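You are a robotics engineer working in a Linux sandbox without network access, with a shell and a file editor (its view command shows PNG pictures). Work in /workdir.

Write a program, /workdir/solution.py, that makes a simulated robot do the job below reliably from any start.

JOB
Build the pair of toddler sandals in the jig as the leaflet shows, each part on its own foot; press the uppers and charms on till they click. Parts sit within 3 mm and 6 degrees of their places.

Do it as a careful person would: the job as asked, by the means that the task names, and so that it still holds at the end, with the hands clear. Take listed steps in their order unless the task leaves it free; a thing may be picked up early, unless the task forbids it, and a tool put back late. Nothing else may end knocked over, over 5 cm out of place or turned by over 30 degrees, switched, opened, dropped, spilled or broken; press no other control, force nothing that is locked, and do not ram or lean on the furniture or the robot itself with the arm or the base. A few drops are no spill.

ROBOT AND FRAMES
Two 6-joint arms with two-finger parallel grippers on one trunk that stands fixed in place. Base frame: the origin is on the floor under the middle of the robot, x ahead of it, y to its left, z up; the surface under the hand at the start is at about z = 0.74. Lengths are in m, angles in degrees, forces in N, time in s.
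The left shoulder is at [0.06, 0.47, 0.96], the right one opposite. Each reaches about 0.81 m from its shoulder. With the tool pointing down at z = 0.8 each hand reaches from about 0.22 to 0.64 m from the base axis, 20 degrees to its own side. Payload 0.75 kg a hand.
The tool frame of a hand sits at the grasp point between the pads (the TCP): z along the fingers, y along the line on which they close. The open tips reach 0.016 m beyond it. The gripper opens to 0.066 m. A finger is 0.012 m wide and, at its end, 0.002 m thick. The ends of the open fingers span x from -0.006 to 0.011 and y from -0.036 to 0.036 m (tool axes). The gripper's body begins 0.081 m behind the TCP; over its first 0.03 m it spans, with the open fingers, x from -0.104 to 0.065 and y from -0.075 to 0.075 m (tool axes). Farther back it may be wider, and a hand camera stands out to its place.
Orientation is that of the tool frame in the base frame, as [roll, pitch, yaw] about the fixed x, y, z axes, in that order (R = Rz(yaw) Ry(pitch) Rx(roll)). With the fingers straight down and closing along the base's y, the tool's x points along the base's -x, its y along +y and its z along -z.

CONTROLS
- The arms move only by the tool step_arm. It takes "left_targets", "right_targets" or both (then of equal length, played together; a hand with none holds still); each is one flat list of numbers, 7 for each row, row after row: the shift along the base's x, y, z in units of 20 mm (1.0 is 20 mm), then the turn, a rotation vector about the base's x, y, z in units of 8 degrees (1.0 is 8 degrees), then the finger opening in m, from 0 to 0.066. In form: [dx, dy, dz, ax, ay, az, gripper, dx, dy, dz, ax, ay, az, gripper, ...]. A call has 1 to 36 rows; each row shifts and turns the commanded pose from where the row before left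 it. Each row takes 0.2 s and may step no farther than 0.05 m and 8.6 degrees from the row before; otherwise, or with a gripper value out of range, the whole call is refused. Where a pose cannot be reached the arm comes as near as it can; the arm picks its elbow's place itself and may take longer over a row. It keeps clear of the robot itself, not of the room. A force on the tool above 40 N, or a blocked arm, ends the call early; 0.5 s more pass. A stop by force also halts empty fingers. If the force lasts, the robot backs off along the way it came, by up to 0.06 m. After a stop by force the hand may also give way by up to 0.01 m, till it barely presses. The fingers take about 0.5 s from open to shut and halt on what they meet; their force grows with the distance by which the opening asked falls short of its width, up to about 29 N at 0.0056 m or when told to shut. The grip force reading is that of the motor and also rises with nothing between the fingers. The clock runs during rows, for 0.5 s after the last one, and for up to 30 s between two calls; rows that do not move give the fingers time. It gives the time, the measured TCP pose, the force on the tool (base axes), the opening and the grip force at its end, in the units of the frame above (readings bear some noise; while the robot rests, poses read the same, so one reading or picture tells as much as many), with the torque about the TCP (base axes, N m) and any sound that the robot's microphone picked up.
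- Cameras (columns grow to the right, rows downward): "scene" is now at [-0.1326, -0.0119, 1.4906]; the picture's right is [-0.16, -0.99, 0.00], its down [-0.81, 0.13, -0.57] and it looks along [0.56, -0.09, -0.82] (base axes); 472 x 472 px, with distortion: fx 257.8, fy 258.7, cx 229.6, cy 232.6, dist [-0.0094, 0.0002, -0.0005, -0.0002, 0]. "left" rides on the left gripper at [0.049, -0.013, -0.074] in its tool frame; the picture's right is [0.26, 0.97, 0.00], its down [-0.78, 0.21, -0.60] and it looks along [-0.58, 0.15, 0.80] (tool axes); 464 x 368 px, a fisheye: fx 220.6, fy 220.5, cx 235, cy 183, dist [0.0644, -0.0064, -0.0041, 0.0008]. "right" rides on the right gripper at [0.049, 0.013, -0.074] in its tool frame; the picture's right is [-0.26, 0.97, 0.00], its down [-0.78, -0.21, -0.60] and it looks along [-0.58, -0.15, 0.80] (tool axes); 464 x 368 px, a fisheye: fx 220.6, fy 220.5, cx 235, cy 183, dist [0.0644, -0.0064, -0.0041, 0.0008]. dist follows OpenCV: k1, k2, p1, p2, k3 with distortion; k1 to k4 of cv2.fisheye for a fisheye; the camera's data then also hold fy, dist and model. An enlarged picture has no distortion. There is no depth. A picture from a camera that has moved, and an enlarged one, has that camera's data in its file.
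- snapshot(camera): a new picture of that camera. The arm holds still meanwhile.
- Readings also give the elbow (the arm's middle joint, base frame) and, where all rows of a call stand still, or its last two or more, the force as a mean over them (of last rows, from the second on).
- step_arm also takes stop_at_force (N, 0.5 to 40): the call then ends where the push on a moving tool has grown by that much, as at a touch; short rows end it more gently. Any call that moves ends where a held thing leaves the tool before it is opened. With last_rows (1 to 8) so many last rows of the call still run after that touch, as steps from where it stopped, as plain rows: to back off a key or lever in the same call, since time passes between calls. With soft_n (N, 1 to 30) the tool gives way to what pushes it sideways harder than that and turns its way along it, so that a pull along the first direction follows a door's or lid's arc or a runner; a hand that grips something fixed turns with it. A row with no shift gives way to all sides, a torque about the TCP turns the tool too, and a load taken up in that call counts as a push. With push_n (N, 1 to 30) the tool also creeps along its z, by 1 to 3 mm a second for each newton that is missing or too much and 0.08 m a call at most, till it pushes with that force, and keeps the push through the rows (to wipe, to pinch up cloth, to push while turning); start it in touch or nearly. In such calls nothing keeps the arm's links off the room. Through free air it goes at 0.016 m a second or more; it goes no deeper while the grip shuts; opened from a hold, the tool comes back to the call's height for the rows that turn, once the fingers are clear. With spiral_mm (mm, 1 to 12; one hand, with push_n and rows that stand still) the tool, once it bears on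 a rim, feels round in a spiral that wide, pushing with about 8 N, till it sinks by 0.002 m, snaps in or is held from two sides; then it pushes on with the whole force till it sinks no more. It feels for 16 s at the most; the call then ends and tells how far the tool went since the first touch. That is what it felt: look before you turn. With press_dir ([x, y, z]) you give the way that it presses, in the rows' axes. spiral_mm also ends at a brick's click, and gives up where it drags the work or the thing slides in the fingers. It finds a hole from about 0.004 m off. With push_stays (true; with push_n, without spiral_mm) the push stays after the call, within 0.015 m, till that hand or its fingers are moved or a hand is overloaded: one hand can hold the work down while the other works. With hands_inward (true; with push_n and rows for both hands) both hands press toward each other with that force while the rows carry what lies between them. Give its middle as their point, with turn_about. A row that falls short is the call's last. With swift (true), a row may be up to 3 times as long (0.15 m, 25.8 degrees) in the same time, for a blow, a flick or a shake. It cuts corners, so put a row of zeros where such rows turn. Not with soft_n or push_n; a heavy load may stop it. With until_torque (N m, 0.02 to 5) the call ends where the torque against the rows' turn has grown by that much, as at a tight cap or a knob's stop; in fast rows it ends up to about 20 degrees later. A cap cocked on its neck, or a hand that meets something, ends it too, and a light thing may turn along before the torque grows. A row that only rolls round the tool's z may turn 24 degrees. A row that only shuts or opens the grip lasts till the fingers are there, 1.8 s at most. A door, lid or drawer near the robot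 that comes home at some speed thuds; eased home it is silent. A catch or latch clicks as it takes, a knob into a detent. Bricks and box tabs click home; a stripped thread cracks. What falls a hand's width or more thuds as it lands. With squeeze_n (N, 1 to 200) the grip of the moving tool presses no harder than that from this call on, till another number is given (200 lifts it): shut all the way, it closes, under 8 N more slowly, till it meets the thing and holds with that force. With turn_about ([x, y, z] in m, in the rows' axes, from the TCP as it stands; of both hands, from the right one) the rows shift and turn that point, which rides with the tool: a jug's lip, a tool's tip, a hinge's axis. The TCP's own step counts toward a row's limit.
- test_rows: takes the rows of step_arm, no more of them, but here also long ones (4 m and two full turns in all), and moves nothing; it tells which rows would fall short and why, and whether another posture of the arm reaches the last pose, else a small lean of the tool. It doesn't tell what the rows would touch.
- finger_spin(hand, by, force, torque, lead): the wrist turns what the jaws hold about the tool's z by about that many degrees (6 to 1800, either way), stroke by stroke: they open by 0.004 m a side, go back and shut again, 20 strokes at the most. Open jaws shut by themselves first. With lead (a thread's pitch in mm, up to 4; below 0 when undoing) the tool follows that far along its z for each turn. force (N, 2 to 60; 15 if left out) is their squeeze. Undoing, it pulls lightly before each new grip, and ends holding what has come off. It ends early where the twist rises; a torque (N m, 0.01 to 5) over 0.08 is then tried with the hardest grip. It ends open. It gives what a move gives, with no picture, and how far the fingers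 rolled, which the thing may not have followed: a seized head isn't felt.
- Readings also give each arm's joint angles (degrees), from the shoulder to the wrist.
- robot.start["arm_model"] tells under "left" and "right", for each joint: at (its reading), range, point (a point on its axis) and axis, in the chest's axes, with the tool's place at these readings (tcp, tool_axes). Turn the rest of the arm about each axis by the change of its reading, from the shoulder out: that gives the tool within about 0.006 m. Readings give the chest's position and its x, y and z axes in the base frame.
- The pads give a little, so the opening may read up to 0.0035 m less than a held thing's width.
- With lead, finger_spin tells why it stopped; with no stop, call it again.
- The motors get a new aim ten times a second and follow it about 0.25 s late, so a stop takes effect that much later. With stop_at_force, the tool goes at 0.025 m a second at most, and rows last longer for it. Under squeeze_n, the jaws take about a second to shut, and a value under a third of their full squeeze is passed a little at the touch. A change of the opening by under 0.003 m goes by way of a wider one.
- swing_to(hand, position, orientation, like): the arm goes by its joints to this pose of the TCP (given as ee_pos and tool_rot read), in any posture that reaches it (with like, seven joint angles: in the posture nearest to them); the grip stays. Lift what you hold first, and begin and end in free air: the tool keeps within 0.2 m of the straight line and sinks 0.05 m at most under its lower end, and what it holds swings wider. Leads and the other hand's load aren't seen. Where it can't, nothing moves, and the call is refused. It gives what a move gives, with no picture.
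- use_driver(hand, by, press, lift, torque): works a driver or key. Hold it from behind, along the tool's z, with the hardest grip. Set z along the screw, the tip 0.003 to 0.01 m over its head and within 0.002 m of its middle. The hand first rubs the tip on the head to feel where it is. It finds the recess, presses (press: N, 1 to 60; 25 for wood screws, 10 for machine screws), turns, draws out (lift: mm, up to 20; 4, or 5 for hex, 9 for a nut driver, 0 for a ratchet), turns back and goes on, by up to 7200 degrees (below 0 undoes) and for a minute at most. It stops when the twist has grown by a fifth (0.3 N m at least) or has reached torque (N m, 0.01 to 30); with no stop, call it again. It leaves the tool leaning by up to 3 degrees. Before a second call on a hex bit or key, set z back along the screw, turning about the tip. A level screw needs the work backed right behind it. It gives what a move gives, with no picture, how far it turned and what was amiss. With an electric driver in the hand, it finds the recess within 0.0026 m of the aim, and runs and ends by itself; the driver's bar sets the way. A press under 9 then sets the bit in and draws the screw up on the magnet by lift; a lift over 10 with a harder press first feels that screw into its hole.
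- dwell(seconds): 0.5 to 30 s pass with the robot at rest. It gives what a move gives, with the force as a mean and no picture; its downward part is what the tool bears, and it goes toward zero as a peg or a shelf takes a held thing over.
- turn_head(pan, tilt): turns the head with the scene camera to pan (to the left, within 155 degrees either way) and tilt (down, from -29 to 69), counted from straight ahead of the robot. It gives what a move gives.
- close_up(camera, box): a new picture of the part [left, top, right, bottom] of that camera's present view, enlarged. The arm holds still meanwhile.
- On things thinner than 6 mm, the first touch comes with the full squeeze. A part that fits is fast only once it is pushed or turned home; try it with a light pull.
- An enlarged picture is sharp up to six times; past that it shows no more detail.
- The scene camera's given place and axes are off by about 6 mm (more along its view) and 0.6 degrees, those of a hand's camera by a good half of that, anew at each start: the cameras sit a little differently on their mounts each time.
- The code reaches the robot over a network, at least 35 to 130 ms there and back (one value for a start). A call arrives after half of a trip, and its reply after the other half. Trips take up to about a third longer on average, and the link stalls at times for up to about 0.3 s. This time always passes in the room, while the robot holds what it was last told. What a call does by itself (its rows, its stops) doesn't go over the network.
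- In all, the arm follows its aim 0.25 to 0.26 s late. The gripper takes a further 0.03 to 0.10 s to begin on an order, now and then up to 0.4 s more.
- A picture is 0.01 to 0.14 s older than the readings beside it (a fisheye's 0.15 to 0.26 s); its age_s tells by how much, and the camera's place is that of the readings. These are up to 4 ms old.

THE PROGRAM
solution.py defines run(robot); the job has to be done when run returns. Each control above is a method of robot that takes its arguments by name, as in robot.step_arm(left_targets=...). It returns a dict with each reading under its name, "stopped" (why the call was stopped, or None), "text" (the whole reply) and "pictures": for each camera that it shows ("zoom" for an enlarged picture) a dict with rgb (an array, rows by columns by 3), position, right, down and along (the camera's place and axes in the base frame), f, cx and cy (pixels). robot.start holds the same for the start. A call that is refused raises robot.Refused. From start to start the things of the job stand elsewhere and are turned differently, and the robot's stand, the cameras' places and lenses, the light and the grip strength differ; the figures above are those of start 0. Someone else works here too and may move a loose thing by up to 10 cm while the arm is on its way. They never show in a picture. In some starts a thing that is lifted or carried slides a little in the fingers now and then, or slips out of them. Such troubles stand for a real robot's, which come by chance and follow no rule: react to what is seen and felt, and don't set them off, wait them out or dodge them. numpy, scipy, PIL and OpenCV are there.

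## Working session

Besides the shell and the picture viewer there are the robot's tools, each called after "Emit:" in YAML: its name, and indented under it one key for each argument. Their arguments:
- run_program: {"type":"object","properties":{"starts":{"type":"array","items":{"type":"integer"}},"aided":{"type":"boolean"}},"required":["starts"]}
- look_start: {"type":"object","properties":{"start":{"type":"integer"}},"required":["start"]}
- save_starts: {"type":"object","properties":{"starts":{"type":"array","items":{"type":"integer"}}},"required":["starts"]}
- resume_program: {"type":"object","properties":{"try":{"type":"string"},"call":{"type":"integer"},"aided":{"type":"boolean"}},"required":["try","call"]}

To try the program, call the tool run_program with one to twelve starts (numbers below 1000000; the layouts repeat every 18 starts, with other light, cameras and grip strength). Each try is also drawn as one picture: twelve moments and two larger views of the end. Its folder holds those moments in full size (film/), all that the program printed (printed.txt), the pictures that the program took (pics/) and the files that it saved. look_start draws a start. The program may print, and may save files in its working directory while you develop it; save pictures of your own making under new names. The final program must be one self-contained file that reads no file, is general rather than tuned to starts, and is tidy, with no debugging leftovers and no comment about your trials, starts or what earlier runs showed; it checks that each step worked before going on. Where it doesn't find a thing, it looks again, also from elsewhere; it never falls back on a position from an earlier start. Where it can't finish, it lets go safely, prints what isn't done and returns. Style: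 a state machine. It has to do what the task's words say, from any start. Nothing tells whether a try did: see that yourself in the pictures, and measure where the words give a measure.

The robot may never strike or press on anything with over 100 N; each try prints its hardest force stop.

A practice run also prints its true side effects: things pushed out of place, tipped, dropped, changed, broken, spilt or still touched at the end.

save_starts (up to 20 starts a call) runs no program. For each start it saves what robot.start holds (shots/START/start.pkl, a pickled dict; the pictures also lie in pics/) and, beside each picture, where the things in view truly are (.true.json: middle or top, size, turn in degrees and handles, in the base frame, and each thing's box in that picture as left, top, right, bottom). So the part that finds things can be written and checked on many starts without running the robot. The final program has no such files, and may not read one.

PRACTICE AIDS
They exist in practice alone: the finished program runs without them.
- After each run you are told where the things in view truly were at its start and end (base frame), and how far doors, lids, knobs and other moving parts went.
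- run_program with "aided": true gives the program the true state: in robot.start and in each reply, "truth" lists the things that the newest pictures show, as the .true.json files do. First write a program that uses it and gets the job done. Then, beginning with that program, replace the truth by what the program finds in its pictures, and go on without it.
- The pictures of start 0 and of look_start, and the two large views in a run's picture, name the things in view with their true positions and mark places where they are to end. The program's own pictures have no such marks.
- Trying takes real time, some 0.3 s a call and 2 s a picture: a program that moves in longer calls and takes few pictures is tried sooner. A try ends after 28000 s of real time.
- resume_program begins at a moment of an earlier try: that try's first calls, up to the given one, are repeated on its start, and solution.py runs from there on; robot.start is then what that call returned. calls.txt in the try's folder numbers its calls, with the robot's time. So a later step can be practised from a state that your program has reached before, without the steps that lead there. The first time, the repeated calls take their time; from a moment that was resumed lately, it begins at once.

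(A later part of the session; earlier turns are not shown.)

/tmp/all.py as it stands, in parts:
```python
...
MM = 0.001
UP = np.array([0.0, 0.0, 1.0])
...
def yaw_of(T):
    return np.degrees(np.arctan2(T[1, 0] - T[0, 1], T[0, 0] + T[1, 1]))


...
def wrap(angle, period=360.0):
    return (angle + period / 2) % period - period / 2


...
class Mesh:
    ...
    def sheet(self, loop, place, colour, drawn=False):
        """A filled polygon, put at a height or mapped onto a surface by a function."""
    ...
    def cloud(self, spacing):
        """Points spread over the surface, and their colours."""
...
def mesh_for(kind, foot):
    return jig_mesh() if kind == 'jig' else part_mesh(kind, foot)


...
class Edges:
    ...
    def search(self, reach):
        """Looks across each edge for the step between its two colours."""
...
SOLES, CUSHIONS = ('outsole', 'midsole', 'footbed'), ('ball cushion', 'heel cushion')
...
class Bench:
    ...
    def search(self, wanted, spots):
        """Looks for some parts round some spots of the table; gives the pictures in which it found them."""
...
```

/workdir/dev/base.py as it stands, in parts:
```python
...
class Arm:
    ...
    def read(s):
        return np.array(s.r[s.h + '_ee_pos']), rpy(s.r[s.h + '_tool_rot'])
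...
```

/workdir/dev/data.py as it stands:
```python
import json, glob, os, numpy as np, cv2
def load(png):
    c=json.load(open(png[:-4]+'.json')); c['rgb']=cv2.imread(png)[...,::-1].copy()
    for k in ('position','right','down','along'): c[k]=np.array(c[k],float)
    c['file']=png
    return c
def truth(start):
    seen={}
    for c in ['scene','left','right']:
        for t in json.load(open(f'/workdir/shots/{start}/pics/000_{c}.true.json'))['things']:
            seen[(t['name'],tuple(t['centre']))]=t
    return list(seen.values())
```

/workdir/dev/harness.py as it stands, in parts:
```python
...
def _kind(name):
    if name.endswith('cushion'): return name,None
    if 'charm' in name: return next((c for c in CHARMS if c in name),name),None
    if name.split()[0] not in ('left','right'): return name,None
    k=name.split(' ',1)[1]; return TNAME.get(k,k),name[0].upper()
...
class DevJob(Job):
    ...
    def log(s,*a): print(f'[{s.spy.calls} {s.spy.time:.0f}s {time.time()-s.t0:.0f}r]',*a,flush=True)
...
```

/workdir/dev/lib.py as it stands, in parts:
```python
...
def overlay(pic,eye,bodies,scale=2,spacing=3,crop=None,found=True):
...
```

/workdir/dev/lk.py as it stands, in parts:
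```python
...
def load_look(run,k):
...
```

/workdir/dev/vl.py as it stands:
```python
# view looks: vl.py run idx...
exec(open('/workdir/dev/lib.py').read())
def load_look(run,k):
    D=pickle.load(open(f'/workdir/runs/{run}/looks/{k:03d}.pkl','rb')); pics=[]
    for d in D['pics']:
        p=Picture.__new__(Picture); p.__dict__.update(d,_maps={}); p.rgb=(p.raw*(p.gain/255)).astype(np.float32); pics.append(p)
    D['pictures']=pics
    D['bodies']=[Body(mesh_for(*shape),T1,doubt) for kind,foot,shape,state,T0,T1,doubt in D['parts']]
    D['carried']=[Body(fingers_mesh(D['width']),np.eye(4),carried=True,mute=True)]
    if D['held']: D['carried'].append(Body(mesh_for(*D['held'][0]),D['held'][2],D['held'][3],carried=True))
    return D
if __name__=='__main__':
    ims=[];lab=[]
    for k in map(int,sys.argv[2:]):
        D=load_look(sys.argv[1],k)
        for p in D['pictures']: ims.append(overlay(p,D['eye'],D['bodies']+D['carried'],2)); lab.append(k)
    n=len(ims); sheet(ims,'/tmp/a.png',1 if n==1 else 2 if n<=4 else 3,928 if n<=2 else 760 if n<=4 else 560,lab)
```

Emit:
resume_program:
  try: "015_start3"
  call: 339
  aided: true

```text
start 3: the program ran to its end; ended at 701 s after 122 calls; force stops 0; side effects: none; picture: runs/022_start3/film.png
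truly, at the start (base frame, m): left outsole middle [0.526, 0.121, 0.755], turned -96.0 degrees; left midsole middle [0.535, -0.332, 0.744], turned -88.0 degrees; left footbed middle [0.568, 0.361, 0.744], turned 176.0 degrees; heel cushion middle [0.345, -0.022, 0.744], turned 101.0 degrees; ball cushion middle [0.351, 0.039, 0.744], turned -179.0 degrees; right outsole middle [0.608, -0.463, 0.755], turned -67.0 degrees; right midsole middle [0.522, 0.228, 0.744], turned -93.0 degrees; right footbed middle [0.533, -0.249, 0.744], turned -91.0 degrees; heel cushion middle [0.304, -0.111, 0.744], turned -126.0 degrees; ball cushion middle [0.308, 0.114, 0.744], turned -113.0 degrees; left toe cap middle [0.342, -0.444, 0.757], turned -167.0 degrees; clover charm middle [0.36, -0.09, 0.744], turned -134.0 degrees; left instep strap middle [0.328, 0.451, 0.762], turned 125.0 degrees; star charm middle [0.288, -0.043, 0.744], turned -147.0 degrees; left heel cup middle [0.39, -0.274, 0.76], turned 179.0 degrees; right toe cap middle [0.38, 0.22, 0.757], turned -94.0 degrees
truly, at the end (base frame, m): left outsole middle [0.526, 0.121, 0.755], turned -96.0 degrees; left midsole middle [0.535, -0.332, 0.744], turned -88.0 degrees; left footbed middle [0.568, 0.361, 0.744], turned 176.0 degrees; heel cushion middle [0.345, -0.022, 0.744], turned 101.0 degrees; right outsole middle [0.509, -0.117, 0.765], turned -90.0 degrees; right midsole middle [0.509, -0.117, 0.762], turned -90.0 degrees; right footbed middle [0.509, -0.117, 0.77], turned -90.0 degrees; ball cushion middle [0.308, 0.114, 0.744], turned -113.0 degrees; left toe cap middle [0.342, -0.444, 0.757], turned -167.0 degrees; clover charm middle [0.36, -0.09, 0.744], turned -134.0 degrees; left instep strap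 middle [0.328, 0.451, 0.762], turned 125.0 degrees; star charm middle [0.288, -0.043, 0.744], turned -147.0 degrees; left heel cup middle [0.39, -0.274, 0.76], turned 179.0 degrees; right toe cap middle [0.569, -0.117, 0.791], turned -90.0 degrees; flower charm middle [0.56, -0.116, 0.808], turned -90.0 degrees; right instep strap middle [0.515, -0.117, 0.797], turned -90.0 degrees
not done: left outsole, left midsole, left ball cushion, left heel cushion, left footbed, left toe cap, left heel cup, left strap, left clover, left star
```

```bash
cd /workdir; grep -v -E "settle|look#|held|focus" runs/022_start3/log.txt | cut -c1-150 | head -120
```

```text
RESTORE /workdir/runs/019_start3/states/0339.pkl 0.0
[339 488s 4r] CHOOSE right heart [('right', 30, 0.2, [0.45, -0.43], 18), ('right', 30, 0.4, [0.52, -0.12], 18)]
[342 494s 14r] examine right heart {'right heart': np.float64(1.2)} [ 1.37  0.12  0.   -0.    0.   -0.23]
[348 504s 25r] at grasp [-0.37 -0.75  0.39  0.16 -0.14 -0.23] [-0.5 -0.1  0. ]
[349 505s 26r] gripped 0.0173 0.0181 30.9
NEW KEYS {'heard': 'snap'}
   [362] TEXT heard: snap
[362 534s 100r] probed [ 0.76 -0.3  -3.67] [-0.8 -1.4  1.1] True
[363 535s 104r] then 10 [ 0.95 -0.4   1.04] [ 0.9  0.  13.1] [0.07, -0.07, 0.01] None
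[364 537s 109r] then 0 [ 0.85 -0.4   1.14] [-1.6 -1.3  0.7] [0.06, 0.01, 0.01] None
[365 538s 114r] then 16 [ 0.95 -0.5   0.93] [-0.1 -0.2 17.4] [0.04, 0.03, 0.03] None
[366 539s 119r] then 0 [ 1.05 -0.31  1.04] [-0.1 -0.1  3.1] [-0.01, 0.06, 0.01] None
[367 540s 124r] then 22 [ 1.24 -0.41  0.64] [ 1.2  0.9 25. ] [0.08, -0.07, -0.03] None
[368 541s 129r] then 0 [ 0.73 -0.31  1.04] [ 2.3  2.1 -1.2] [-0.07, 0.03, -0.03] None
[369 542s 133r] side 1 [ 0.64 -0.91  1.43] [3.4 3.2 0.2] [0.01, -0.04, 0.02] None
[370 544s 139r] side 2 [ 0.64 -1.    1.34] [4.6 3.3 1.5] [0.02, 0.01, -0.03] None
[371 545s 143r] side 3 [ 0.64 -0.9   1.24] [2.6 2.5 1.6] [0.03, 0.04, -0.05] None
[372 546s 148r] side 4 [ 0.53 -1.    1.25] [6.2 4.4 2.4] [-0.02, 0.04, -0.02] None
[373 547s 154r] side 5 [-0.28 -1.8   1.75] [4.1 3.3 0.4] [0.09, -0.05, -0.03] None
   [374] TEXT heard: pop
[374 548s 158r] side 7 [-1.58 -2.2   0.95] [6.1 3.5 2.3] [-0.01, -0.06, -0.05] pop
[375 549s 163r] back [-0.97 -1.79  0.94] [-0.5  1.1  1.5] [0.0, -0.06, -0.05] None
[376 550s 168r] again 8 [-0.56 -1.51  0.54] [2.9 2.4 8.8] [-0.07, 0.03, -0.06] None
[377 552s 173r] again 0 [-0.37 -1.61  0.74] [-0.7  0.5  1.6] [-0.09, 0.05, 0.03] None
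[378 553s 179r] again 14 [-0.18 -1.22  0.15] [ 1.4  2.8 15.2] [0.06, -0.12, -0.03] None
[379 555s 189r] lifted 2 [-0.56 -1.8   1.33] [ 0.  -0.6 -2.1] [0.02, -0.09, -0.04] None
[380 557s 196r] down [ 0.34 -0.91  2.33] [ 1.1  0.8 -0.2] [-0.05, 0.06, -0.01] None
[381 558s 202r] again 6 [-0.57 -1.21  0.63] [2.4 2.  6.3] [-0.04, -0.03, -0.06] None
[382 559s 208r] again 12 [-0.28 -1.32  0.34] [ 4.1  2.6 12.6] [0.07, 0.06, -0.02] None
[383 561s 218r] lifted 4 [ 0.04 -1.48  3.72] [-0.5 -0.2 -0.7] [0.08, -0.09, 0.04] None
[384 563s 226r] down [ 0.74 -1.1   2.03] [-1.1 -1.6 -0.7] [0.01, -0.04, -0.02] None
[385 564s 232r] again 6 [ 0.14 -1.01  0.43] [1.7 0.4 7.7] [-0.03, 0.02, -0.04] None
[386 565s 240r] again 12 [ 0.33 -1.01  0.14] [ 0.7  1.  16.3] [0.0, 0.07, -0.04] None
[387 567s 250r] lifted 6.5 [-0.26 -2.09  5.01] [-0.9 -0.1 -0.2] [0.07, -0.06, 0.02] None
[388 569s 258r] down [ 0.95 -0.61  1.93] [-1.1 -2.   0.7] [0.02, -0.01, -0.03] None
[389 570s 263r] again 6 [ 0.15 -1.13  0.52] [0.9 0.6 6.9] [0.0, 0.0, -0.03] None
[390 571s 268r] again 12 [ 0.14 -1.13  0.33] [ 1.4  0.3 14.2] [0.07, -0.04, -0.07] None
   [391] TEXT heard: snap
[394 575s 286r] INSPECT right heart placed [ 0.99  0.51  0.17 -0.02  2.7   0.93] 0.96 True
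[394 575s 288r] CHOOSE right flower [('left', 22, 0.2, [0.32, 0.33], 20), ('left', 22, 0.2, [0.28, 0.03], 20), ('right', 30, 0.2, [0.28, 0.03], 20), (
[398 588s 300r] examine right flower {'right flower': np.float64(1.08)} [-0.2   0.02 -0.   -0.   -0.   -0.08]
[403 596s 310r] at grasp [ 1.02 -0.35 -0.66  0.    0.16  0.2 ] [-1.4  0.9  2.4]
[404 597s 311r] gripped 0.0189 0.0199 30.9
[410 609s 329r] set down [-0.24  0.33 -1.13] [-0.8  0.4 -1.6]
[414 613s 335r] INSPECT right flower loose [-1.07  1.07 -0.    0.   -0.    1.2 ] 0.83 False
[414 613s 336r] CHOOSE right flower [('right', 30, 0.2, [0.28, 0.03], 20), ('right', 30, 0.2, [0.56, -0.12], 20)]
[425 635s 362r] at grasp [ 0.29  1.01 -0.46 -0.26  0.15 -0.06] [-0.2 -1.   0.6]
[426 636s 363r] gripped 0.0186 0.0199 30.8
   [436] TEXT heard: snap
[436 660s 413r] probed [-0.23 -0.22 -6.19] [-1.2  0.7 -0.6] True
[437 661s 418r] side 1 [-0.13  0.26 -1.98] [2.8 1.7 6. ] [0.07, 0.1, 0.05] None
[438 662s 423r] side 2 [-0.13  0.27 -1.88] [6.1 3.4 5. ] [-0.02, 0.16, -0.01] None
[439 664s 427r] side 3 [-0.24  0.26 -1.88] [6.9 2.6 4.1] [0.02, 0.13, -0.01] None
   [440] TEXT heard: pop
[440 665s 431r] side 4 [-1.45 -0.45 -1.98] [5.5 3.5 4.5] [-0.05, 0.1, 0.02] pop
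[441 666s 436r] back [-1.34 -0.44 -1.99] [2.3 0.9 3.1] [-0.08, 0.06, -0.01] None
[442 667s 441r] again 8 [-0.55 -0.35 -2.57] [ 3.   1.9 12.8] [0.05, 0.17, -0.03] None
[443 668s 447r] again 0 [-0.25  0.14 -2.37] [5.2 1.6 4.2] [-0.07, 0.24, 0.02] None
[444 670s 453r] again 14 [ 0.45  0.24 -2.87] [-0.6  0.4 18.7] [0.12, 0.19, 0.05] None
[445 671s 463r] lifted 2 [-0.83  0.18 -2.19] [-2.6 -2.   0.9] [0.05, -0.08, -0.06] None
[446 673s 472r] down [ 0.07  0.47 -1.29] [-1.   0.1  1.1] [0.03, 0.11, 0.0] None
[447 674s 478r] again 6 [ 0.26  0.06 -2.59] [-0.9 -0.5 10. ] [0.0, -0.04, -0.07] None
[448 676s 484r] again 12 [ 0.55  0.05 -2.78] [ 3.5  1.2 16.5] [-0.03, 0.16, 0.01] None
[449 678s 495r] lifted 4 [-1.04 -0.23 -0.09] [-4.3 -1.6 -1.3] [0.08, -0.15, -0.04] None
[450 680s 504r] down [ 0.18  0.67 -0.88] [-1.5  0.   0.7] [-0.03, -0.03, 0.0] None
[451 681s 509r] again 6 [ 0.17  0.36 -2.78] [ 5.2  1.8 10.9] [0.02, 0.14, 0.04] None
[452 682s 513r] again 12 [ 0.26  0.35 -2.98] [ 3.6  0.  16.3] [0.11, 0.15, 0.03] None
[453 684s 524r] lifted 6.5 [-0.43 -0.52  2.51] [ 1.7  1.6 -1.2] [0.04, 0.1, -0.02] None
[454 686s 532r] down [0.07 0.38 1.61] [-2.  -1.9 -0.2] [0.04, -0.08, 0.02] None
[455 687s 537r] again 6 [-0.85 -0.34 -2.38] [-0.1  0.6  9. ] [0.08, -0.06, -0.07] None
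[456 688s 542r] again 12 [-0.56 -0.36 -2.67] [ 3.   0.7 14.8] [0.15, 0.05, 0.03] None
   [457] TEXT heard: snap
[460 692s 562r] INSPECT right flower placed [ 0.04 -0.38 -2.27  0.02  0.45  0.23] 0.97 True
not done: left outsole, left midsole, left ball cushion, left heel cushion, left footbed, left toe cap, left heel cup, left strap, left clover, left s
```

```bash
cd /workdir; awk '/CHOOSE right heel cushion/{f=1} /CHOOSE left footbed/{f=0} f' runs/020_start2/log.txt | grep -v -E "settle" | cut -c1-150 | grep -v -E "wiggled|probed" | head -50; grep -B2 -h "INSPECT.*cushion placed" runs/020_start*/log.txt | grep -o -E "look#[0-9]+|placed.*" | paste - -
```

```text
[300 516s 802r] CHOOSE right heel cushion [('right', 28, 0.4, [0.39, -0.49], 24), ('right', 28, 1.2, [0.46, -0.21], 24)]
[303 522s 809r] examine right heel cushion {'right heel cushion': np.float64(1.27)} [0.14 0.32 0.   0.   0.   2.23]
[303 522s 810r] look#49 right blur 2.7 d [ 0.19 -0.73 -0.12  0.03  0.23  0.04] Rfoot:0.42/60 Ltoe :0.78/76 Rstra:0.72/120 Lclov:0.58/26
      focus 0.94/172 moved [ 0.06 -0.11 -0.    0.    0.    0.04] true-est [-5.33  0.13 -0.05] yaw -0.8 tilt 0
[306 526s 816r] look#50 right blur 1.9 d [-0.04 -0.76  0.63 -0.16  0.36  0.11] Ltoe :0.79/28 Rstra:0.87/52 Lclov:0.57/35
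      focus 0.96/182 moved [ 0.2  -0.74  0.   -0.   -0.   -0.03] true-est [-5.43  0.9  -0.05] yaw -0.8 tilt 0
[309 532s 821r] at grasp [ 0.1   0.99  0.04 -0.12 -0.   -0.02] [-1.5 -0.9 -0.4]
[310 533s 822r] gripped 0.0221 0.0236 32.8
[314 539s 834r] look#51 right blur 2.5 d [-0.26  0.06 -0.13  0.05  0.16 -0.02] Ljig:0.82/480 Louts:0.88/34 Routs:0.94/36 Lmids:1.00/52 Rmids:0.96/335 
      held 0.95/149 moved [-1.5   0.02  0.    0.   -0.   -5.67] true-est [-2.15 -0.9  -0.44] yaw -0.9 tilt 1
[317 544s 845r] look#52 right blur 1.5 d [ 0.23 -0.05  0.47 -0.01 -0.15  0.07] Ljig:0.77/300 Louts:0.96/50 Routs:0.73/83 Lmids:0.99/82 Rmids:0.94/608 
      held 0.98/145 moved [-0.2   0.13  0.    0.   -0.    0.6 ] true-est [-2.4  -1.32 -0.91] yaw -1.4 tilt 1
[330 580s 919r] look#53 right blur 1.2 d [ 0.53 -0.22  0.14 -0.06 -0.12 -0.1 ] Ljig:0.83/428 Louts:0.81/37 Routs:0.95/44 Lmids:0.97/71 Rmids:0.95/373 
      held 0.92/147 moved [ 0.07  0.08  0.   -0.    0.   -0.73] true-est [-2.88 -1.09 -0.52] yaw -1.4 tilt 2
[333 585s 930r] look#54 right blur 1.3 d [-0.16  0.04  0.06  0.05 -0.02  0.07] Ljig:0.75/312 Louts:0.92/52 Routs:0.79/76 Lmids:1.00/82 Rmids:0.92/578 
      held 0.94/147 moved [-0.01 -0.12  0.    0.   -0.    0.27] true-est [-2.61 -0.78 -0.12] yaw -1.6 tilt 2
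[347 624s 1013r] look#55 right blur 1.3 d [-0.22  0.03 -0.02 -0.02  0.1  -0.05] Ljig:0.85/452 Louts:0.83/36 Routs:0.95/42 Lmids:1.00/70 Rmids:0.96/374
      held 0.93/147 moved [ 0.02  0.    0.   -0.    0.   -0.5 ] true-est [-2.33 -0.45 -0.43] yaw -0.9 tilt 2
[350 629s 1025r] look#56 right blur 1.3 d [ 0.21  0.11 -0.13  0.02 -0.05  0.07] Ljig:0.76/306 Louts:0.92/52 Routs:0.78/79 Lmids:1.00/83 Rmids:0.91/592
      held 0.96/147 moved [-0.02  0.03  0.   -0.   -0.    0.78] true-est [-2.6  -0.75 -0.11] yaw -1.7 tilt 2
[364 667s 1108r] look#57 right blur 1.3 d [ 0.09 -0.02  0.01 -0.01  0.05 -0.06] Ljig:0.86/464 Louts:0.97/33 Routs:0.98/41 Lmids:1.00/70 Rmids:0.94/376
      held 0.95/147 moved [-0.01 -0.05  0.   -0.    0.   -0.59] true-est [-2.28 -0.99 -0.69] yaw -1.7 tilt 3
[367 672s 1119r] look#58 right blur 1.3 d [-0.1  -0.29  0.12 -0.03 -0.03  0.05] Ljig:0.76/292 Louts:0.96/50 Routs:0.74/90 Lmids:1.00/86 Rmids:0.94/630
      held 0.93/147 moved [-0.07  0.04  0.   -0.   -0.    0.66] true-est [-2.46 -1.01 -0.6 ] yaw -1.7 tilt 3
[381 711s 1197r] look#59 right blur 1.3 d [-0.19  0.16  0.27  0.02  0.04 -0.04] Ljig:0.88/454 Louts:0.92/36 Routs:0.98/43 Lmids:1.00/76 Rmids:0.95/391
      held 0.95/147 moved [ 0.09 -0.07  0.   -0.    0.   -0.94] true-est [-2.36 -0.86 -0.97] yaw -1.1 tilt 3
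[384 716s 1210r] look#60 right blur 1.3 d [ 0.24 -0.05 -0.21  0.01 -0.07  0.07] Ljig:0.75/304 Louts:0.98/51 Routs:0.83/77 Lmids:1.00/85 Rmids:0.90/625
      held 0.93/147 moved [-0.02  0.05  0.01 -0.    0.    1.14] true-est [-2.19 -1.05 -0.85] yaw -2.4 tilt 3
[398 755s 1286r] look#61 right blur 1.3 d [-0.33  0.28  0.02  0.01  0.15 -0.05] Ljig:0.87/392 Louts:0.92/37 Routs:0.96/45 Lmids:1.00/73 Rmids:0.94/440
      held 0.89/148 moved [ 0.04  0.03  0.    0.   -0.   -2.23] true-est [-2.34 -1.3  -0.9 ] yaw -1.0 tilt 1
[398 755s 1286r] REPLAN [('right', 28, 0.0, [0.39, -0.49], 22), ('right', 28, 0.2, [0.46, -0.54], 22), ('right', 28, 0.4, [0.46, -0.54], 24), ('right'
[401 760s 1294r] look#62 right blur 2.7 d [ 0.6  -0.85  1.42 -0.26  0.59  0.35] Rfoot:0.29/17 Lclov:0.60/20
      held 0.93/147 moved [ 0.04 -0.04 -0.    0.   -0.    0.22] true-est [-5.26  1.05 -0.12] yaw 0.1 tilt 1
[403 766s 1299r] set down [-0.72  0.01 -1.14] [-0.3  0.3  3.9]
[407 770s 1304r] look#63 right blur 2.4 d [ 0.1  -0.35  0.73 -0.07  0.48  0.21] Rfoot:0.76/21 Lclov:0.60/20
      focus 0.95/173 moved [-1.12 -1.72 -0.    0.   -0.   -1.35] true-est [-4.88  2.72 -0.05] yaw 0.4 tilt 0
[407 770s 1304r] INSPECT right heel cushion loose [-1.12 -1.72 -0.    0.   -0.   -1.35] 0.95 False
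[407 770s 1305r] CHOOSE right heel cushion [('right', 28, 0.4, [0.46, -0.54], 24), ('right', 28, 1.2, [0.46, -0.22], 24)]
[410 773s 1310r] look#64 right blur 2.3 d [-0.46 -0.42 -0.74 -0.19  0.12 -0.19] Rfoot:0.63/19 Ltoe :0.47/15 Lclov:0.60/20
      focus 0.90/172 moved [ 0.33  0.43 -0.    0.   -0.    0.33] true-est [-5.21  2.3  -0.05] yaw 0.0 tilt 0
[413 776s 1315r] look#65 right blur 2.1 d [ 0.1   0.03 -0.04  0.01  0.    0.01] 
      focus 0.97/181 moved [ 0.61  0.36 -0.    0.   -0.    0.94] true-est [-5.83  1.95 -0.05] yaw -0.9 tilt 0
[417 784s 1320r] at grasp [-0.25  0.9   1.08 -0.28  0.05  0.06] [ 0.3 -0.5 -1.5]
[418 785s 1321r] gripped 0.0223 0.0236 33.3
[422 791s 1333r] look#66 right blur 2.6 d [ 0.73  0.56 -0.62  0.03 -0.33  0.05] Ljig:0.73/485 Louts:0.90/84 Lmids:0.99/187 Rmids:0.96/182 Lball:0.87/2
      held 0.93/144 moved [-0.69  1.4  -0.01  0.   -0.   -1.35] true-est [-2.77 -1.42 -1.93] yaw -0.5 tilt 1
[425 796s 1345r] look#67 right blur 1.3 d [-0.66  0.02  0.35 -0.09  0.14 -0.11] Ljig:0.53/339 Louts:0.93/75 Routs:0.92/61 Lmids:0.94/103 Rmids:0.73/35
      held 0.93/146 moved [ 0.   -0.09 -0.01  0.   -0.    0.68] true-est [-2.85 -0.99 -2.1 ] yaw -2.1 tilt 1
[434 821s 1395r] lowered [-0.95 -0.82  0.23] [-3.6 -2.6 -0.6]
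[438 824s 1405r] look#68 right blur 1.3 d [-0.43  0.39  1.19  0.04 -0.02 -0.12] Ljig:0.73/333 Louts:0.84/89 Routs:0.89/56 Lmids:0.98/189 Rmids:0.91/64
look#38	placed [-0.44  0.66  0.27 -0.08  0.64 -0.18] 0.89 False
look#43	placed [ 0.52 -0.79  0.42  0.31  0.13  1.49] 0.79 False
look#48	placed [-0.01  0.79  0.14 -0.8  -0.21 -1.62] 0.56 False
look#68	placed [ 0.88 -0.19  0.13  0.18  0.84 -0.18] 0.45 False
look#38	placed [-1.01  0.27  1.2  -0.71  1.09  0.33] 0.95 False
look#44	placed [-0.29  0.69  0.98  1.17 -1.17 -2.98] 0.87 False
look#49	placed [-0.45 -0.07  0.86 -0.1  -1.04 -2.73] 0.66 False
look#54	placed [-0.69  1.23 -0.07 -0.89 -0.45 -5.18] 0.84 False
look#33	placed [-0.5  -0.83  0.31  0.34 -0.32  0.42] 1.0 False
look#38	placed [-0.4   0.77  1.06 -0.35  0.72 -2.41] 0.97 False
look#43	placed [-0.09  0.74  1.03 -0.26  0.41  0.18] 0.99 False
look#48	placed [ 0.65 -0.38  0.57 -0.33  1.56 -1.02] 0.98 False
look#34	placed [ 0.69 -0.29  1.17  0.31 -0.02  2.63] 0.45 False
look#39	placed [ 1.3  -0.53  1.31 -1.13 -3.24  1.38] 0.99 False
look#47	placed [ 0.45 -0.76  0.47  1.06  0.84 -0.32] 0.87 False
look#52	placed [-0.31 -0.07 -0.08 -0.2  -1.66 -2.28] 0.99 False
```

```bash
cd /workdir; cat > /tmp/v.py <<'E'
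exec(open('/workdir/dev/lk.py').read().split("if __name__")[0])
ims=[];lab=[]
for run,k in (('020_start2',52),('020_start2',68),('020_start2',48),('020_start7',34),('020_start4',49),('020_start5',48)):
    D=load_look(run,k); p=D['pictures'][-1]
    ims.append(overlay(p,D['eye'],D['bodies']+D['carried'],2)); lab.append(f'{run} {k}')
sheet(ims,'/tmp/a.png',3,520,lab)
E
python3 /tmp/v.py; awk '/CHOOSE right heel cushion/{f=1} /CHOOSE left footbed/{f=0} f' runs/020_start2/log.txt | grep -E "wiggled|probed|settle" | head -12 | cut -c1-120;  awk '/look#67/{f=1} /CHOOSE left footbed/{f=0} f' runs/020_start2/log.txt | grep -E "wiggled|probed|settle" | head -12 | cut -c1-120; grep -E "lowered" runs/020_start[47]/log.txt | head -4
```

```text
      settle [0.75]
      settle [1.87 1.  ]
      settle [1.45 1.16 1.95 0.6 ]
[323 563s 879r] wiggled [ 0.02 -1.73 -0.39] [-0.2 -1.4  1.6] False
[324 565s 884r] probed [ 1.67 -0.43 -0.31] [-1.2 -2.6  7.2] False
[325 573s 902r] wiggled [ 0.42  0.27 -0.7 ] [0.6 1.2 5.5] False
[326 575s 906r] probed [ 0.77  0.46 -0.69] [-2.1 -1.6  5. ] False
      settle [1.34 1.46 1.15 1.21 0.46]
[340 607s 973r] wiggled [ 1.07 -1.14  0.04] [1.2 0.2 1.7] False
[341 609s 978r] probed [ 2.02 -1.25 -0.47] [-1.7 -2.5  1.9] False
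[342 617s 996r] wiggled [ 1.77 -1.64 -0.47] [-0.3 -0.6  2.4] False
[343 619s 1001r] probed [ 2.52 -0.55 -0.56] [-0.9 -3.5  5.4] False
      settle [1.4  2.01 1.12 1.37 2.62]
[432 818s 1387r] wiggled [-1.15 -1.02 -2.68] [-2.7 -2.1  1.4] False
[433 819s 1391r] probed [-1.05 -0.82 -2.67] [-5.6 -4.1  1.4] False
runs/020_start4/log.txt:[92 144s 221r] lowered [0.99 1.33 2.06] [ 0.9  2.  -0.3]
runs/020_start4/log.txt:[113 183s 275r] lowered [0.71 0.12 3.6 ] [-1.6 -2.2  1.3]
runs/020_start4/log.txt:[137 226s 340r] lowered [-1.09 -0.79  0.99] [1.8 0.6 4.7]
runs/020_start4/log.txt:[184 324s 467r] lowered [0.61 0.62 1.01] [0.6 0.4 0.2]
```

View /tmp/a.png

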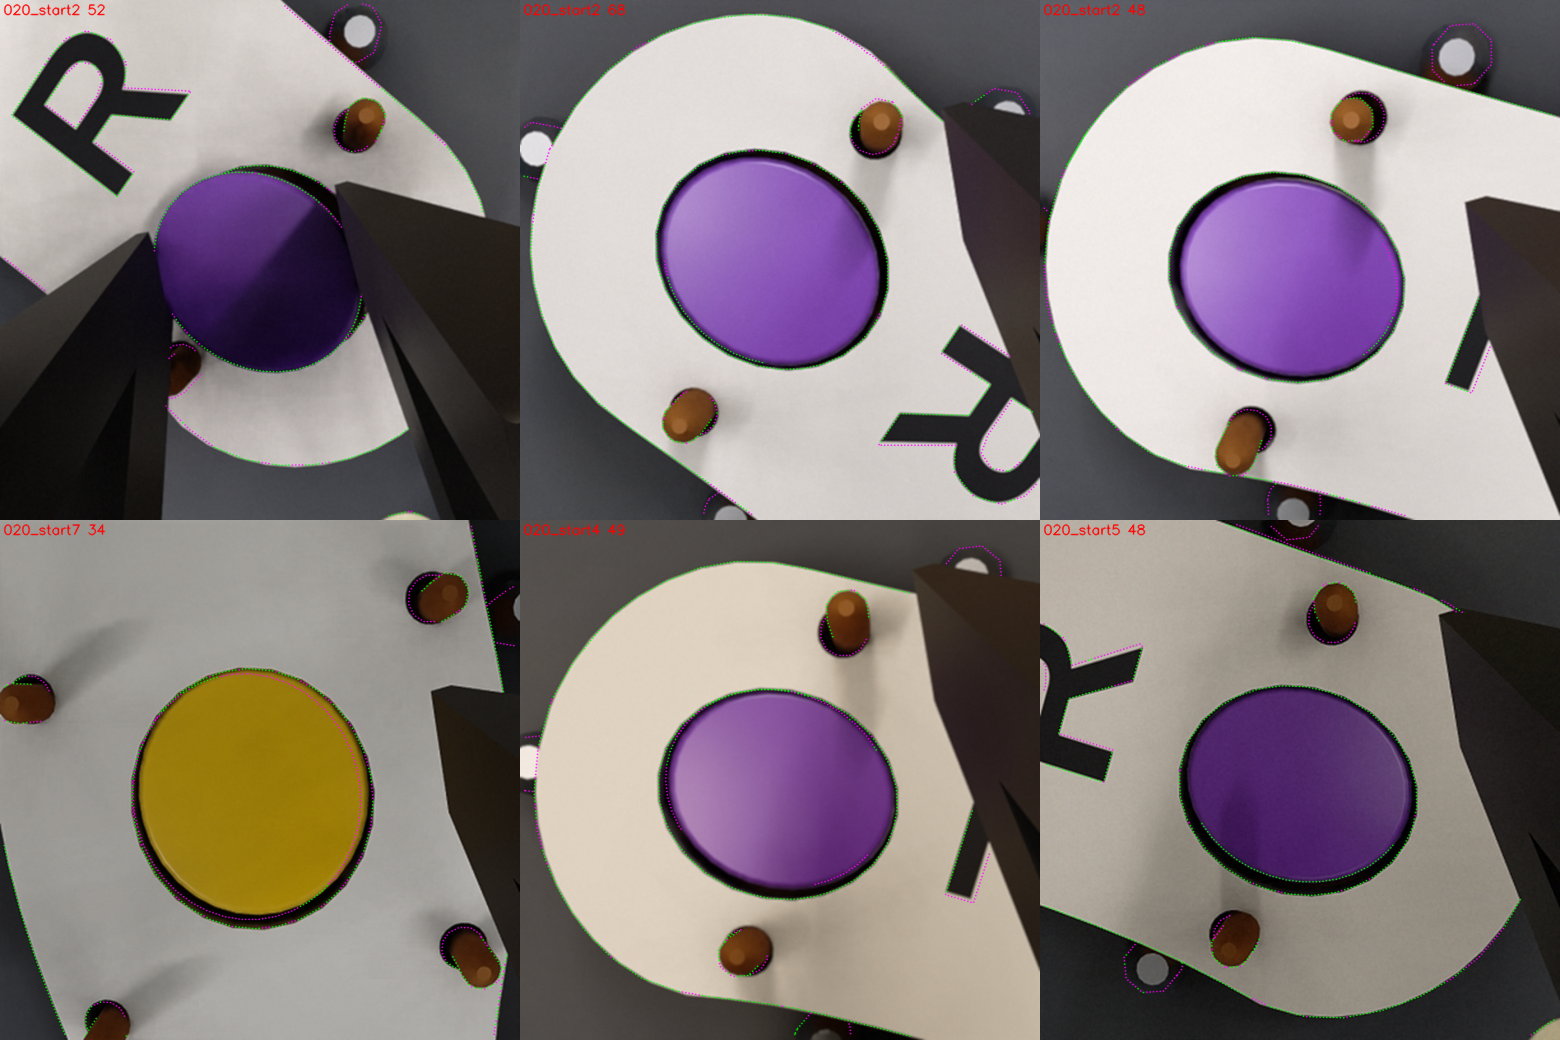

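```bash
cd /workdir; cat > /tmp/v.py <<'E'
exec(open('/workdir/dev/lk.py').read().split("if __name__")[0])
exec(open('/workdir/dev/harness.py').read().split('class Spy')[0])
def tf(D,kind,foot,m):
    tr=D['truth']; tr=tr.get('things',tr) if isinstance(tr,dict) else tr
    c=[t for t in tr if _kind(t['name'])[0]==kind and _kind(t['name'])[1] in (None,foot)]
    return min(c,key=lambda t:np.linalg.norm(np.array(t['centre'])-m)) if c else None
for run in ('020_start2','020_start4','020_start5','020_start7'):
  last=None
  for f in sorted(glob.glob(f'/workdir/runs/{run}/looks/*.pkl')):
    D=pickle.load(open(f,'rb'))
    if D['held'] and D['held'][0][0] in CUSHIONS: last=D
    if D['focus'] and D['focus'][0] in CUSHIONS:
        p=[p for p in D['parts'] if p[:2]==D['focus']][0]
        if p[3]!='placed': continue
        ms=[q for q in D['parts'] if q[:2]==('midsole',p[1])][0]
        t=tf(D,p[0],p[1],p[5][:3,3]); m=tf(D,'midsole',p[1],ms[5][:3,3])
        H=last['eye']@last['held'][2]; th=tf(last,p[0],p[1],H[:3,3])
        print(run,f[-7:-4],p[:2],'true rel yaw',wrap(t['yaw']-m['yaw'],180),'est',round(wrap(yaw_of(p[5])-yaw_of(ms[5]),180),1),'tilt',t['tilt'],'dz',round(t['centre'][2]-m['centre'][2],4),'| held true',wrap(th['yaw']-m['yaw'],180),'est',round(wrap(yaw_of(H)-yaw_of(ms[5]),180),1))
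E
python3 /tmp/v.py; cat dev/t_rim.py
```

```text
020_start2 038 ('ball cushion', 'L') true rel yaw 0.0 est -0.3 tilt 0 dz 0.0 | held true 1.0 est 0.6
020_start2 043 ('ball cushion', 'R') true rel yaw -2.0 est 1.5 tilt 0 dz 0.0 | held true -3.0 est -1.0
020_start2 048 ('heel cushion', 'L') true rel yaw 3.0 est -1.7 tilt 0 dz 0.0 | held true 3.0 est -0.0
020_start2 068 ('heel cushion', 'R') true rel yaw -3.0 est 0.3 tilt 0 dz 0.0 | held true 0.0 est 1.2
020_start4 038 ('ball cushion', 'L') true rel yaw 2.0 est 0.3 tilt 0 dz 0.0 | held true -3.0 est -6.8
020_start4 044 ('ball cushion', 'R') true rel yaw -5.0 est -2.8 tilt 0 dz 0.0 | held true -2.0 est 2.0
020_start4 049 ('heel cushion', 'L') true rel yaw -2.0 est -2.9 tilt 0 dz 0.0 | held true 0.0 est 2.4
020_start4 054 ('heel cushion', 'R') true rel yaw 1.0 est -5.3 tilt 0 dz 0.0 | held true 1.0 est 0.5
020_start5 033 ('ball cushion', 'L') true rel yaw 1.0 est 0.7 tilt 0 dz 0.0 | held true -3.0 est -0.8
020_start5 038 ('ball cushion', 'R') true rel yaw 0.0 est -2.6 tilt 0 dz 0.0 | held true -2.0 est -2.7
020_start5 043 ('heel cushion', 'L') true rel yaw 0.0 est 0.4 tilt 0 dz 0.0 | held true 0.0 est 0.6
020_start5 048 ('heel cushion', 'R') true rel yaw 0.0 est -0.8 tilt 0 dz 0.0 | held true 1.0 est -0.1
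020_start7 034 ('ball cushion', 'L') true rel yaw 1.0 est 2.3 tilt 0 dz 0.0 | held true 0.0 est -0.5
020_start7 039 ('ball cushion', 'R') true rel yaw 1.0 est 1.5 tilt 0 dz 0.0 | held true 1.0 est -0.1
020_start7 047 ('heel cushion', 'L') true rel yaw 1.0 est -0.1 tilt 0 dz 0.0 | held true 0.0 est -0.9
020_start7 052 ('heel cushion', 'R') true rel yaw 0.0 est -2.1 tilt 0 dz 0.0 | held true 1.0 est -0.6
exec(open('/workdir/dev/lk.py').read())
# unrolled rims: rows = radial offset, columns = angle
rows=[]
for a in sys.argv[2:]:
    run,k=a.split(':'); 
    D=load_look(run,int(k)); p=D['pictures'][-1]
    if D['held']: B=D['carried'][1]; T=D['eye']@B.T; kind=D['held'][0][0]
    else: i=[q[:2] for q in D['parts']].index(D['focus']); B=D['bodies'][i]; T=B.T; kind=D['focus'][0]
    loop=oval((0,0),*S[kind],n=300) if kind in CUSHIONS else subdivide(charm_outline(kind),6)
    loop=loop[np.linspace(0,len(loop)-1,300).astype(int)]
    nr=normals(loop); pts=np.array([ring(loop+d*nr,7.3) for d in np.linspace(1.8,-1.8,60)])*MM
    rgb=p.sample(p.where(D['eye'],apply(T,pts))); hsv=cv2.cvtColor(rgb,cv2.COLOR_RGB2HSV)
    h0=LOOKS[COLOUR[KINDS[kind][0]],0]
    cm=lambda x:cv2.applyColorMap((np.clip(x,0,1)*255).astype(np.uint8),cv2.COLORMAP_TURBO)[...,::-1]
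    hh=wrap(hsv[...,0]-36)/wrap(h0-36)
    r=np.hstack([(np.clip(rgb,0,1)*255).astype(np.uint8),cm(hh*0.6+0.2),cm(hsv[...,1]),cm(likeness(hsv,COLOUR[KINDS[kind][0]]))]); r[30,::4]=255
    cv2.putText(r,a[4:],(2,10),0,0.35,(255,255,255)); rows.append(np.vstack([r,np.zeros((3,)+r.shape[1:],np.uint8)]))
cv2.imwrite('/tmp/a.png',np.vstack(rows)[...,::-1])
```

```bash
cd /workdir; cat > /tmp/v.py <<'E'
import re,glob,numpy as np
out={}
for f in sorted(glob.glob('/workdir/runs/0[12]*/log.txt')):
    if f.split('/')[-2][:3] not in ('015','020'): continue
    kind=None; cum=None; row=[]
    for l in open(f):
        m=re.search(r'CHOOSE \w+ ([\w ]+?) (\[|None)',l)
        if m: kind=m[1]
        if 'gripped' in l: cum=0; row=[]; out.setdefault(kind,[]).append(row); row.append(f.split('/')[-2][1:]+' w'+l.split()[4])
        m=re.search(r'held .*moved \[([^\]]*)\] true-est \[[^\]]*\] yaw (\S+)',l)
        if m and cum is not None:
            cum+=float(m[1].split()[5]); row.append(f'prior {cum+float(m[2]):5.1f} fit {float(m[2]):5.1f}')
for k in ('ball cushion','heel cushion','clover','flower'):
    print(k); [print('  ',' | '.join(r[:3])) for r in out[k]]
E
python3 /tmp/v.py
```

```text
ball cushion
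   15_start0 w0.0263 | prior  -1.8 fit  -2.7 | prior  -1.4 fit  -3.5
   15_start1 w0.0262 | prior  -1.2 fit  -2.2
   15_start1 w0.0283 | prior   0.4 fit  -1.2 | prior   0.9 fit  -0.6
   15_start3 w0.0262 | prior  -0.0 fit   1.4 | prior   0.8 fit   2.3
   15_start6 w0.0268 | prior  -0.1 fit  -0.3 | prior  -0.1 fit  -0.1
   20_start2 w0.0264 | prior   0.5 fit   0.1 | prior   0.3 fit  -0.3
   20_start2 w0.0264 | prior  -1.8 fit  -3.8 | prior  -1.7 fit  -2.8
   20_start4 w0.0263 | prior  -1.9 fit  -3.5 | prior  -1.8 fit   3.9
   20_start4 w0.0265 | prior  -7.5 fit  -2.8 | prior  -6.6 fit  -3.8
   20_start5 w0.0263 | prior  -0.4 fit  -3.0 | prior  -0.4 fit  -2.1
   20_start5 w0.0263 | prior  -0.5 fit  -1.6 | prior  -0.2 fit   1.4
   20_start7 w0.0264 | prior   0.1 fit   0.8 | prior  -0.5 fit   0.4
   20_start7 w0.0263 | prior  -1.1 fit  -0.1 | prior  -0.6 fit   1.0
heel cushion
   15_start0 w0.0236 | prior  -1.8 fit  -3.5
   15_start0 w0.0242 | prior   0.4 fit   0.8 | prior   0.6 fit   2.4
   15_start1 w0.0215 | prior  44.0 fit  23.5 | prior  44.2 fit   1.1
   15_start1 w0.0236 | prior  12.5 fit  -0.6 | prior  12.5 fit  -1.2
   15_start3 w0.024 | prior   4.0 fit   4.8 | prior   4.0 fit   2.2
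   15_start6 w0.0236 | prior  -1.5 fit  -1.0 | prior  -1.5 fit  -1.3
   20_start2 w0.0235 | prior  -1.0 fit   1.9 | prior  -0.8 fit   1.9
   20_start2 w0.0221 | prior  -6.6 fit  -0.9 | prior  -6.5 fit  -1.4
   20_start2 w0.0223 | prior  -1.9 fit  -0.5 | prior  -2.8 fit  -2.1
   20_start4 w0.0234 | prior  -0.7 fit   1.4 | prior  -0.7 fit  -1.6
   20_start4 w0.0234 | prior   1.4 fit   1.2 | prior   1.1 fit   0.6
   20_start5 w0.0236 | prior   1.8 fit   0.4 | prior   1.1 fit  -0.4
   20_start5 w0.0236 | prior   1.5 fit   0.7 | prior   1.2 fit   0.9
   20_start7 w0.022 | prior  -9.0 fit  -0.3
   20_start7 w0.0236 | prior   0.2 fit  -0.6 | prior   0.2 fit   0.6
   20_start7 w0.0225 | prior  -0.5 fit   0.6 | prior  -0.8 fit   0.8
clover
   20_start2 w0.0178 | prior  -0.0 fit  -0.0 | prior  -0.4 fit  -0.4
   20_start4 w0.0179 | prior   0.7 fit   1.0 | prior   0.3 fit   0.6
   20_start5 w0.0179 | prior  -0.4 fit   0.0 | prior  -0.4 fit   0.0
   20_start7 w0.0183 | prior  -0.3 fit  -0.0 | prior  -0.5 fit  -0.3
flower
   15_start3 w0.0189
   15_start3 w0.0186
   15_start3 w0.0186
   15_start3 w0.0186
   15_start3 w0.0186
   15_start3 w0.0186
```

```bash
cd /workdir; cat > /tmp/v.py <<'E'
exec(open('/workdir/dev/lib.py').read())
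def sphere(n=2000):
    k=np.arange(n)+0.5; z=1-2*k/n; r=np.sqrt(1-z*z); a=k*np.pi*(3-5**0.5)
    return np.c_[r*np.cos(a),r*np.sin(a),z]
U=np.r_[[UP,-UP],sphere()]
near=np.argsort(-(U@U.T),axis=1)[:,:12]
for kind in ('toe cap','heel cup','strap','ball cushion','heel cushion','clover','star','flower','heart','outsole','midsole'):
    m=mesh_for(kind,'L'); c=m.cloud(1.5*MM)[0].mean(0)
    h=-((m.vertices-c)@U.T).min(0)
    to=near[np.arange(len(U)),h[near].argmin(1)]
    for _ in range(7): to=to[to]
    e,n=np.unique(to,return_counts=True)
    print(kind,'com',c/MM)
    for i in np.argsort(-n): 
        if n[i]>8: print('    ',U[e[i]],'tilt %.0f az %.0f h %.1f share %.2f'%(np.degrees(np.arccos(U[e[i],2])),np.degrees(np.arctan2(U[e[i],1],U[e[i],0])),h[e[i]]/MM,n[i]/len(U)))
E
python3 /tmp/v.py; grep -h -E "examine" runs/020*/log.txt | grep -o -E "'[a-z ]+': np.float64\([0-9.]+\)" | sed 's/np.float64//; s/left //; s/right //' | sort | awk -F'[(]' '{a[$1]=a[$1]" "$2} END{for(k in a) print k,a[k]}' | tr -d ')'
```

```text
toe cap com [ 0.48  6.29 15.12]
     [-0.03 -0.64 -0.77] tilt 140 az -93 h 12.2 share 0.62
     [0. 0. 1.] tilt 0 az 0 h 15.1 share 0.24
     [0.02 1.   0.  ] tilt 90 az 89 h 19.2 share 0.14
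heel cup com [  0.34 -11.23  16.95]
     [0. 0. 1.] tilt 0 az 0 h 17.0 share 0.21
     [-0.56  0.82 -0.05] tilt 93 az 124 h 18.7 share 0.19
     [ 0.51  0.86 -0.06] tilt 93 az 59 h 19.4 share 0.17
     [-0.01 -0.41 -0.91] tilt 156 az -91 h 18.8 share 0.15
     [-0.03  1.   -0.05] tilt 93 az 92 h 18.0 share 0.12
     [ 0.01 -0.26 -0.97] tilt 165 az -88 h 19.6 share 0.08
     [ 0.29 -0.96 -0.02] tilt 91 az -73 h 28.9 share 0.07
strap com [-0.9   0.07 22.87]
     [-0.01 -1.   -0.07] tilt 94 az -90 h 14.1 share 0.23
     [0.02 1.   0.  ] tilt 90 az 89 h 14.2 share 0.23
     [-0.54  0.07 -0.84] tilt 147 az 173 h 19.8 share 0.15
     [ 0.45 -0.11 -0.89] tilt 153 az -14 h 19.7 share 0.15
     [0. 0. 1.] tilt 0 az 0 h 22.9 share 0.10
     [ 0.   -0.57 -0.82] tilt 145 az -90 h 18.9 share 0.05
     [ 0.02  0.37 -0.93] tilt 158 az 86 h 20.9 share 0.02
     [-0.41 -0.22 -0.89] tilt 152 az -152 h 20.4 share 0.02
     [0.   0.53 0.85] tilt 32 az 90 h 26.6 share 0.01
     [-0.   -0.39  0.92] tilt 23 az -91 h 26.3 share 0.01
     [ 0.29 -0.4  -0.87] tilt 151 az -54 h 19.8 share 0.01
     [ 0.39 -0.27 -0.88] tilt 152 az -34 h 19.9 share 0.01
ball cushion com [ 0.13 -0.16  5.4 ]
     [-0. -0. -1.] tilt 180 az -180 h 2.7 share 0.44
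     [0. 0. 1.] tilt 0 az 0 h 5.4 share 0.34
     [-0.99  0.11  0.01] tilt 90 az 174 h 13.6 share 0.07
     [1.   0.07 0.  ] tilt 90 az 4 h 13.8 share 0.06
     [-0.97 -0.24 -0.  ] tilt 90 az -166 h 13.7 share 0.05
     [ 0.91  0.41 -0.01] tilt 90 az 24 h 13.9 share 0.02
     [ 0.55  0.83 -0.  ] tilt 90 az 57 h 14.3 share 0.01
     [ 0.23  0.97 -0.01] tilt 90 az 77 h 14.5 share 0.01
heel cushion com [-0.02 -0.04  5.18]
     [-0. -0. -1.] tilt 180 az -180 h 2.9 share 0.41
     [0. 0. 1.] tilt 0 az 0 h 5.2 share 0.32
     [-1.   -0.03 -0.01] tilt 91 az -178 h 10.8 share 0.14
     [1.   0.07 0.  ] tilt 90 az 4 h 10.8 share 0.13
clover com [-0.08 -0.04  5.05]
     [-0. -0. -1.] tilt 180 az -180 h 3.0 share 0.35
     [0. 0. 1.] tilt 0 az 0 h 5.0 share 0.28
     [ 0.02 -1.    0.02] tilt 89 az -89 h 9.7 share 0.10
     [ 1.   -0.01 -0.03] tilt 92 az -1 h 9.5 share 0.09
     [0.02 1.   0.  ] tilt 90 az 89 h 9.5 share 0.09
     [-1.   -0.03 -0.01] tilt 91 az -178 h 9.7 share 0.08
     [-0.94  0.01 -0.34] tilt 110 az 179 h 10.0 share 0.01
star com [ 0.02 -0.21  4.68]
     [-0. -0. -1.] tilt 180 az -180 h 3.3 share 0.31
     [0. 0. 1.] tilt 0 az 0 h 4.7 share 0.27
     [0.96 0.28 0.02] tilt 89 az 16 h 9.7 share 0.08
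     [-0.59 -0.81 -0.02] tilt 91 az -126 h 9.7 share 0.08
     [ 0.6  -0.8  -0.03] tilt 92 az -53 h 9.8 share 0.08
     [-0.95  0.32 -0.01] tilt 90 az 162 h 9.5 share 0.07
     [0.02 1.   0.  ] tilt 90 az 89 h 9.4 share 0.07
     [ 0.01  0.93 -0.37] tilt 112 az 89 h 9.9 share 0.01
     [-0.88  0.29 -0.38] tilt 113 az 162 h 10.0 share 0.01
     [-0.01  0.88  0.47] tilt 62 az 90 h 10.4 share 0.01
flower com [-0.1   0.    4.92]
     [-0. -0. -1.] tilt 180 az -180 h 3.1 share 0.35
     [0. 0. 1.] tilt 0 az 0 h 4.9 share 0.28
     [-0.86  0.51 -0.02] tilt 91 az 149 h 10.1 share 0.07
     [ 0.02 -1.    0.02] tilt 89 az -89 h 10.1 share 0.06
     [ 0.88 -0.48 -0.  ] tilt 90 az -28 h 10.0 share 0.06
     [-0.87 -0.49 -0.04] tilt 92 az -151 h 10.2 share 0.06
     [ 0.85  0.53 -0.03] tilt 92 az 32 h 10.0 share 0.06
     [0.02 1.   0.  ] tilt 90 az 89 h 10.0 share 0.06
heart com [0.02 0.28 4.82]
     [-0. -0. -1.] tilt 180 az -180 h 3.2 share 0.31
     [0. 0. 1.] tilt 0 az 0 h 4.8 share 0.26
     [ 0.02 -1.    0.02] tilt 89 az -89 h 7.7 share 0.14
     [ 0.72  0.7  -0.01] tilt 91 az 44 h 7.9 share 0.12
     [-0.73  0.68 -0.03] tilt 92 az 137 h 7.8 share 0.12
     [-0.   -0.9  -0.44] tilt 116 az -90 h 8.1 share 0.01
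     [-0.67  0.62 -0.41] tilt 114 az 137 h 8.3 share 0.01
     [ 0.88 -0.48 -0.  ] tilt 90 az -28 h 10.9 share 0.01
     [-0.   -0.84  0.54] tilt 57 az -90 h 8.9 share 0.01
outsole com [0.17 2.51 8.62]
     [0. 0. 1.] tilt 0 az 0 h 8.6 share 0.35
     [-0. -0. -1.] tilt 180 az -180 h 22.2 share 0.26
     [ 0.99  0.09 -0.14] tilt 98 az 5 h 29.6 share 0.15
     [-0.96  0.06 -0.28] tilt 106 az 176 h 28.7 share 0.12
     [0.97 0.08 0.24] tilt 76 az 5 h 31.0 share 0.04
     [-0.85  0.07 -0.51] tilt 121 az 176 h 30.8 share 0.03
     [-0.94  0.06  0.33] tilt 71 az 176 h 31.0 share 0.02
     [-0.75  0.04 -0.66] tilt 131 az 177 h 31.8 share 0.02
     [-0.6   0.02 -0.8 ] tilt 143 az 178 h 32.0 share 0.01
midsole com [-0.04  3.1   6.67]
     [-0. -0. -1.] tilt 180 az -180 h 1.4 share 0.59
     [0. 0. 1.] tilt 0 az 0 h 6.7 share 0.37
     [-0.94  0.06  0.33] tilt 71 az 176 h 30.6 share 0.02
     [0.97 0.08 0.24] tilt 76 az 5 h 30.4 share 0.02
'heel cushion':   1.24 1.27 1.27 1.28 1.28 1.28 1.28 1.29 1.29
'heel cup':   0.89 0.9 0.9 0.91 1.01 1.05 1.05 1.06 1.09 1.09 1.09 1.16
'clover':   1.2 1.23 1.27 1.28
'strap':   0.59 0.6 0.64 0.67 0.76 0.85 0.87 0.92 0.94 0.99 0.99 1.09
'ball cushion':   1.22 1.25 1.27 1.28 1.29 1.29 1.29 1.29
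'toe cap':   0.71 0.72 0.74 0.75 1.16 1.16 1.18 1.21 1.21 1.21 1.21 1.22
```

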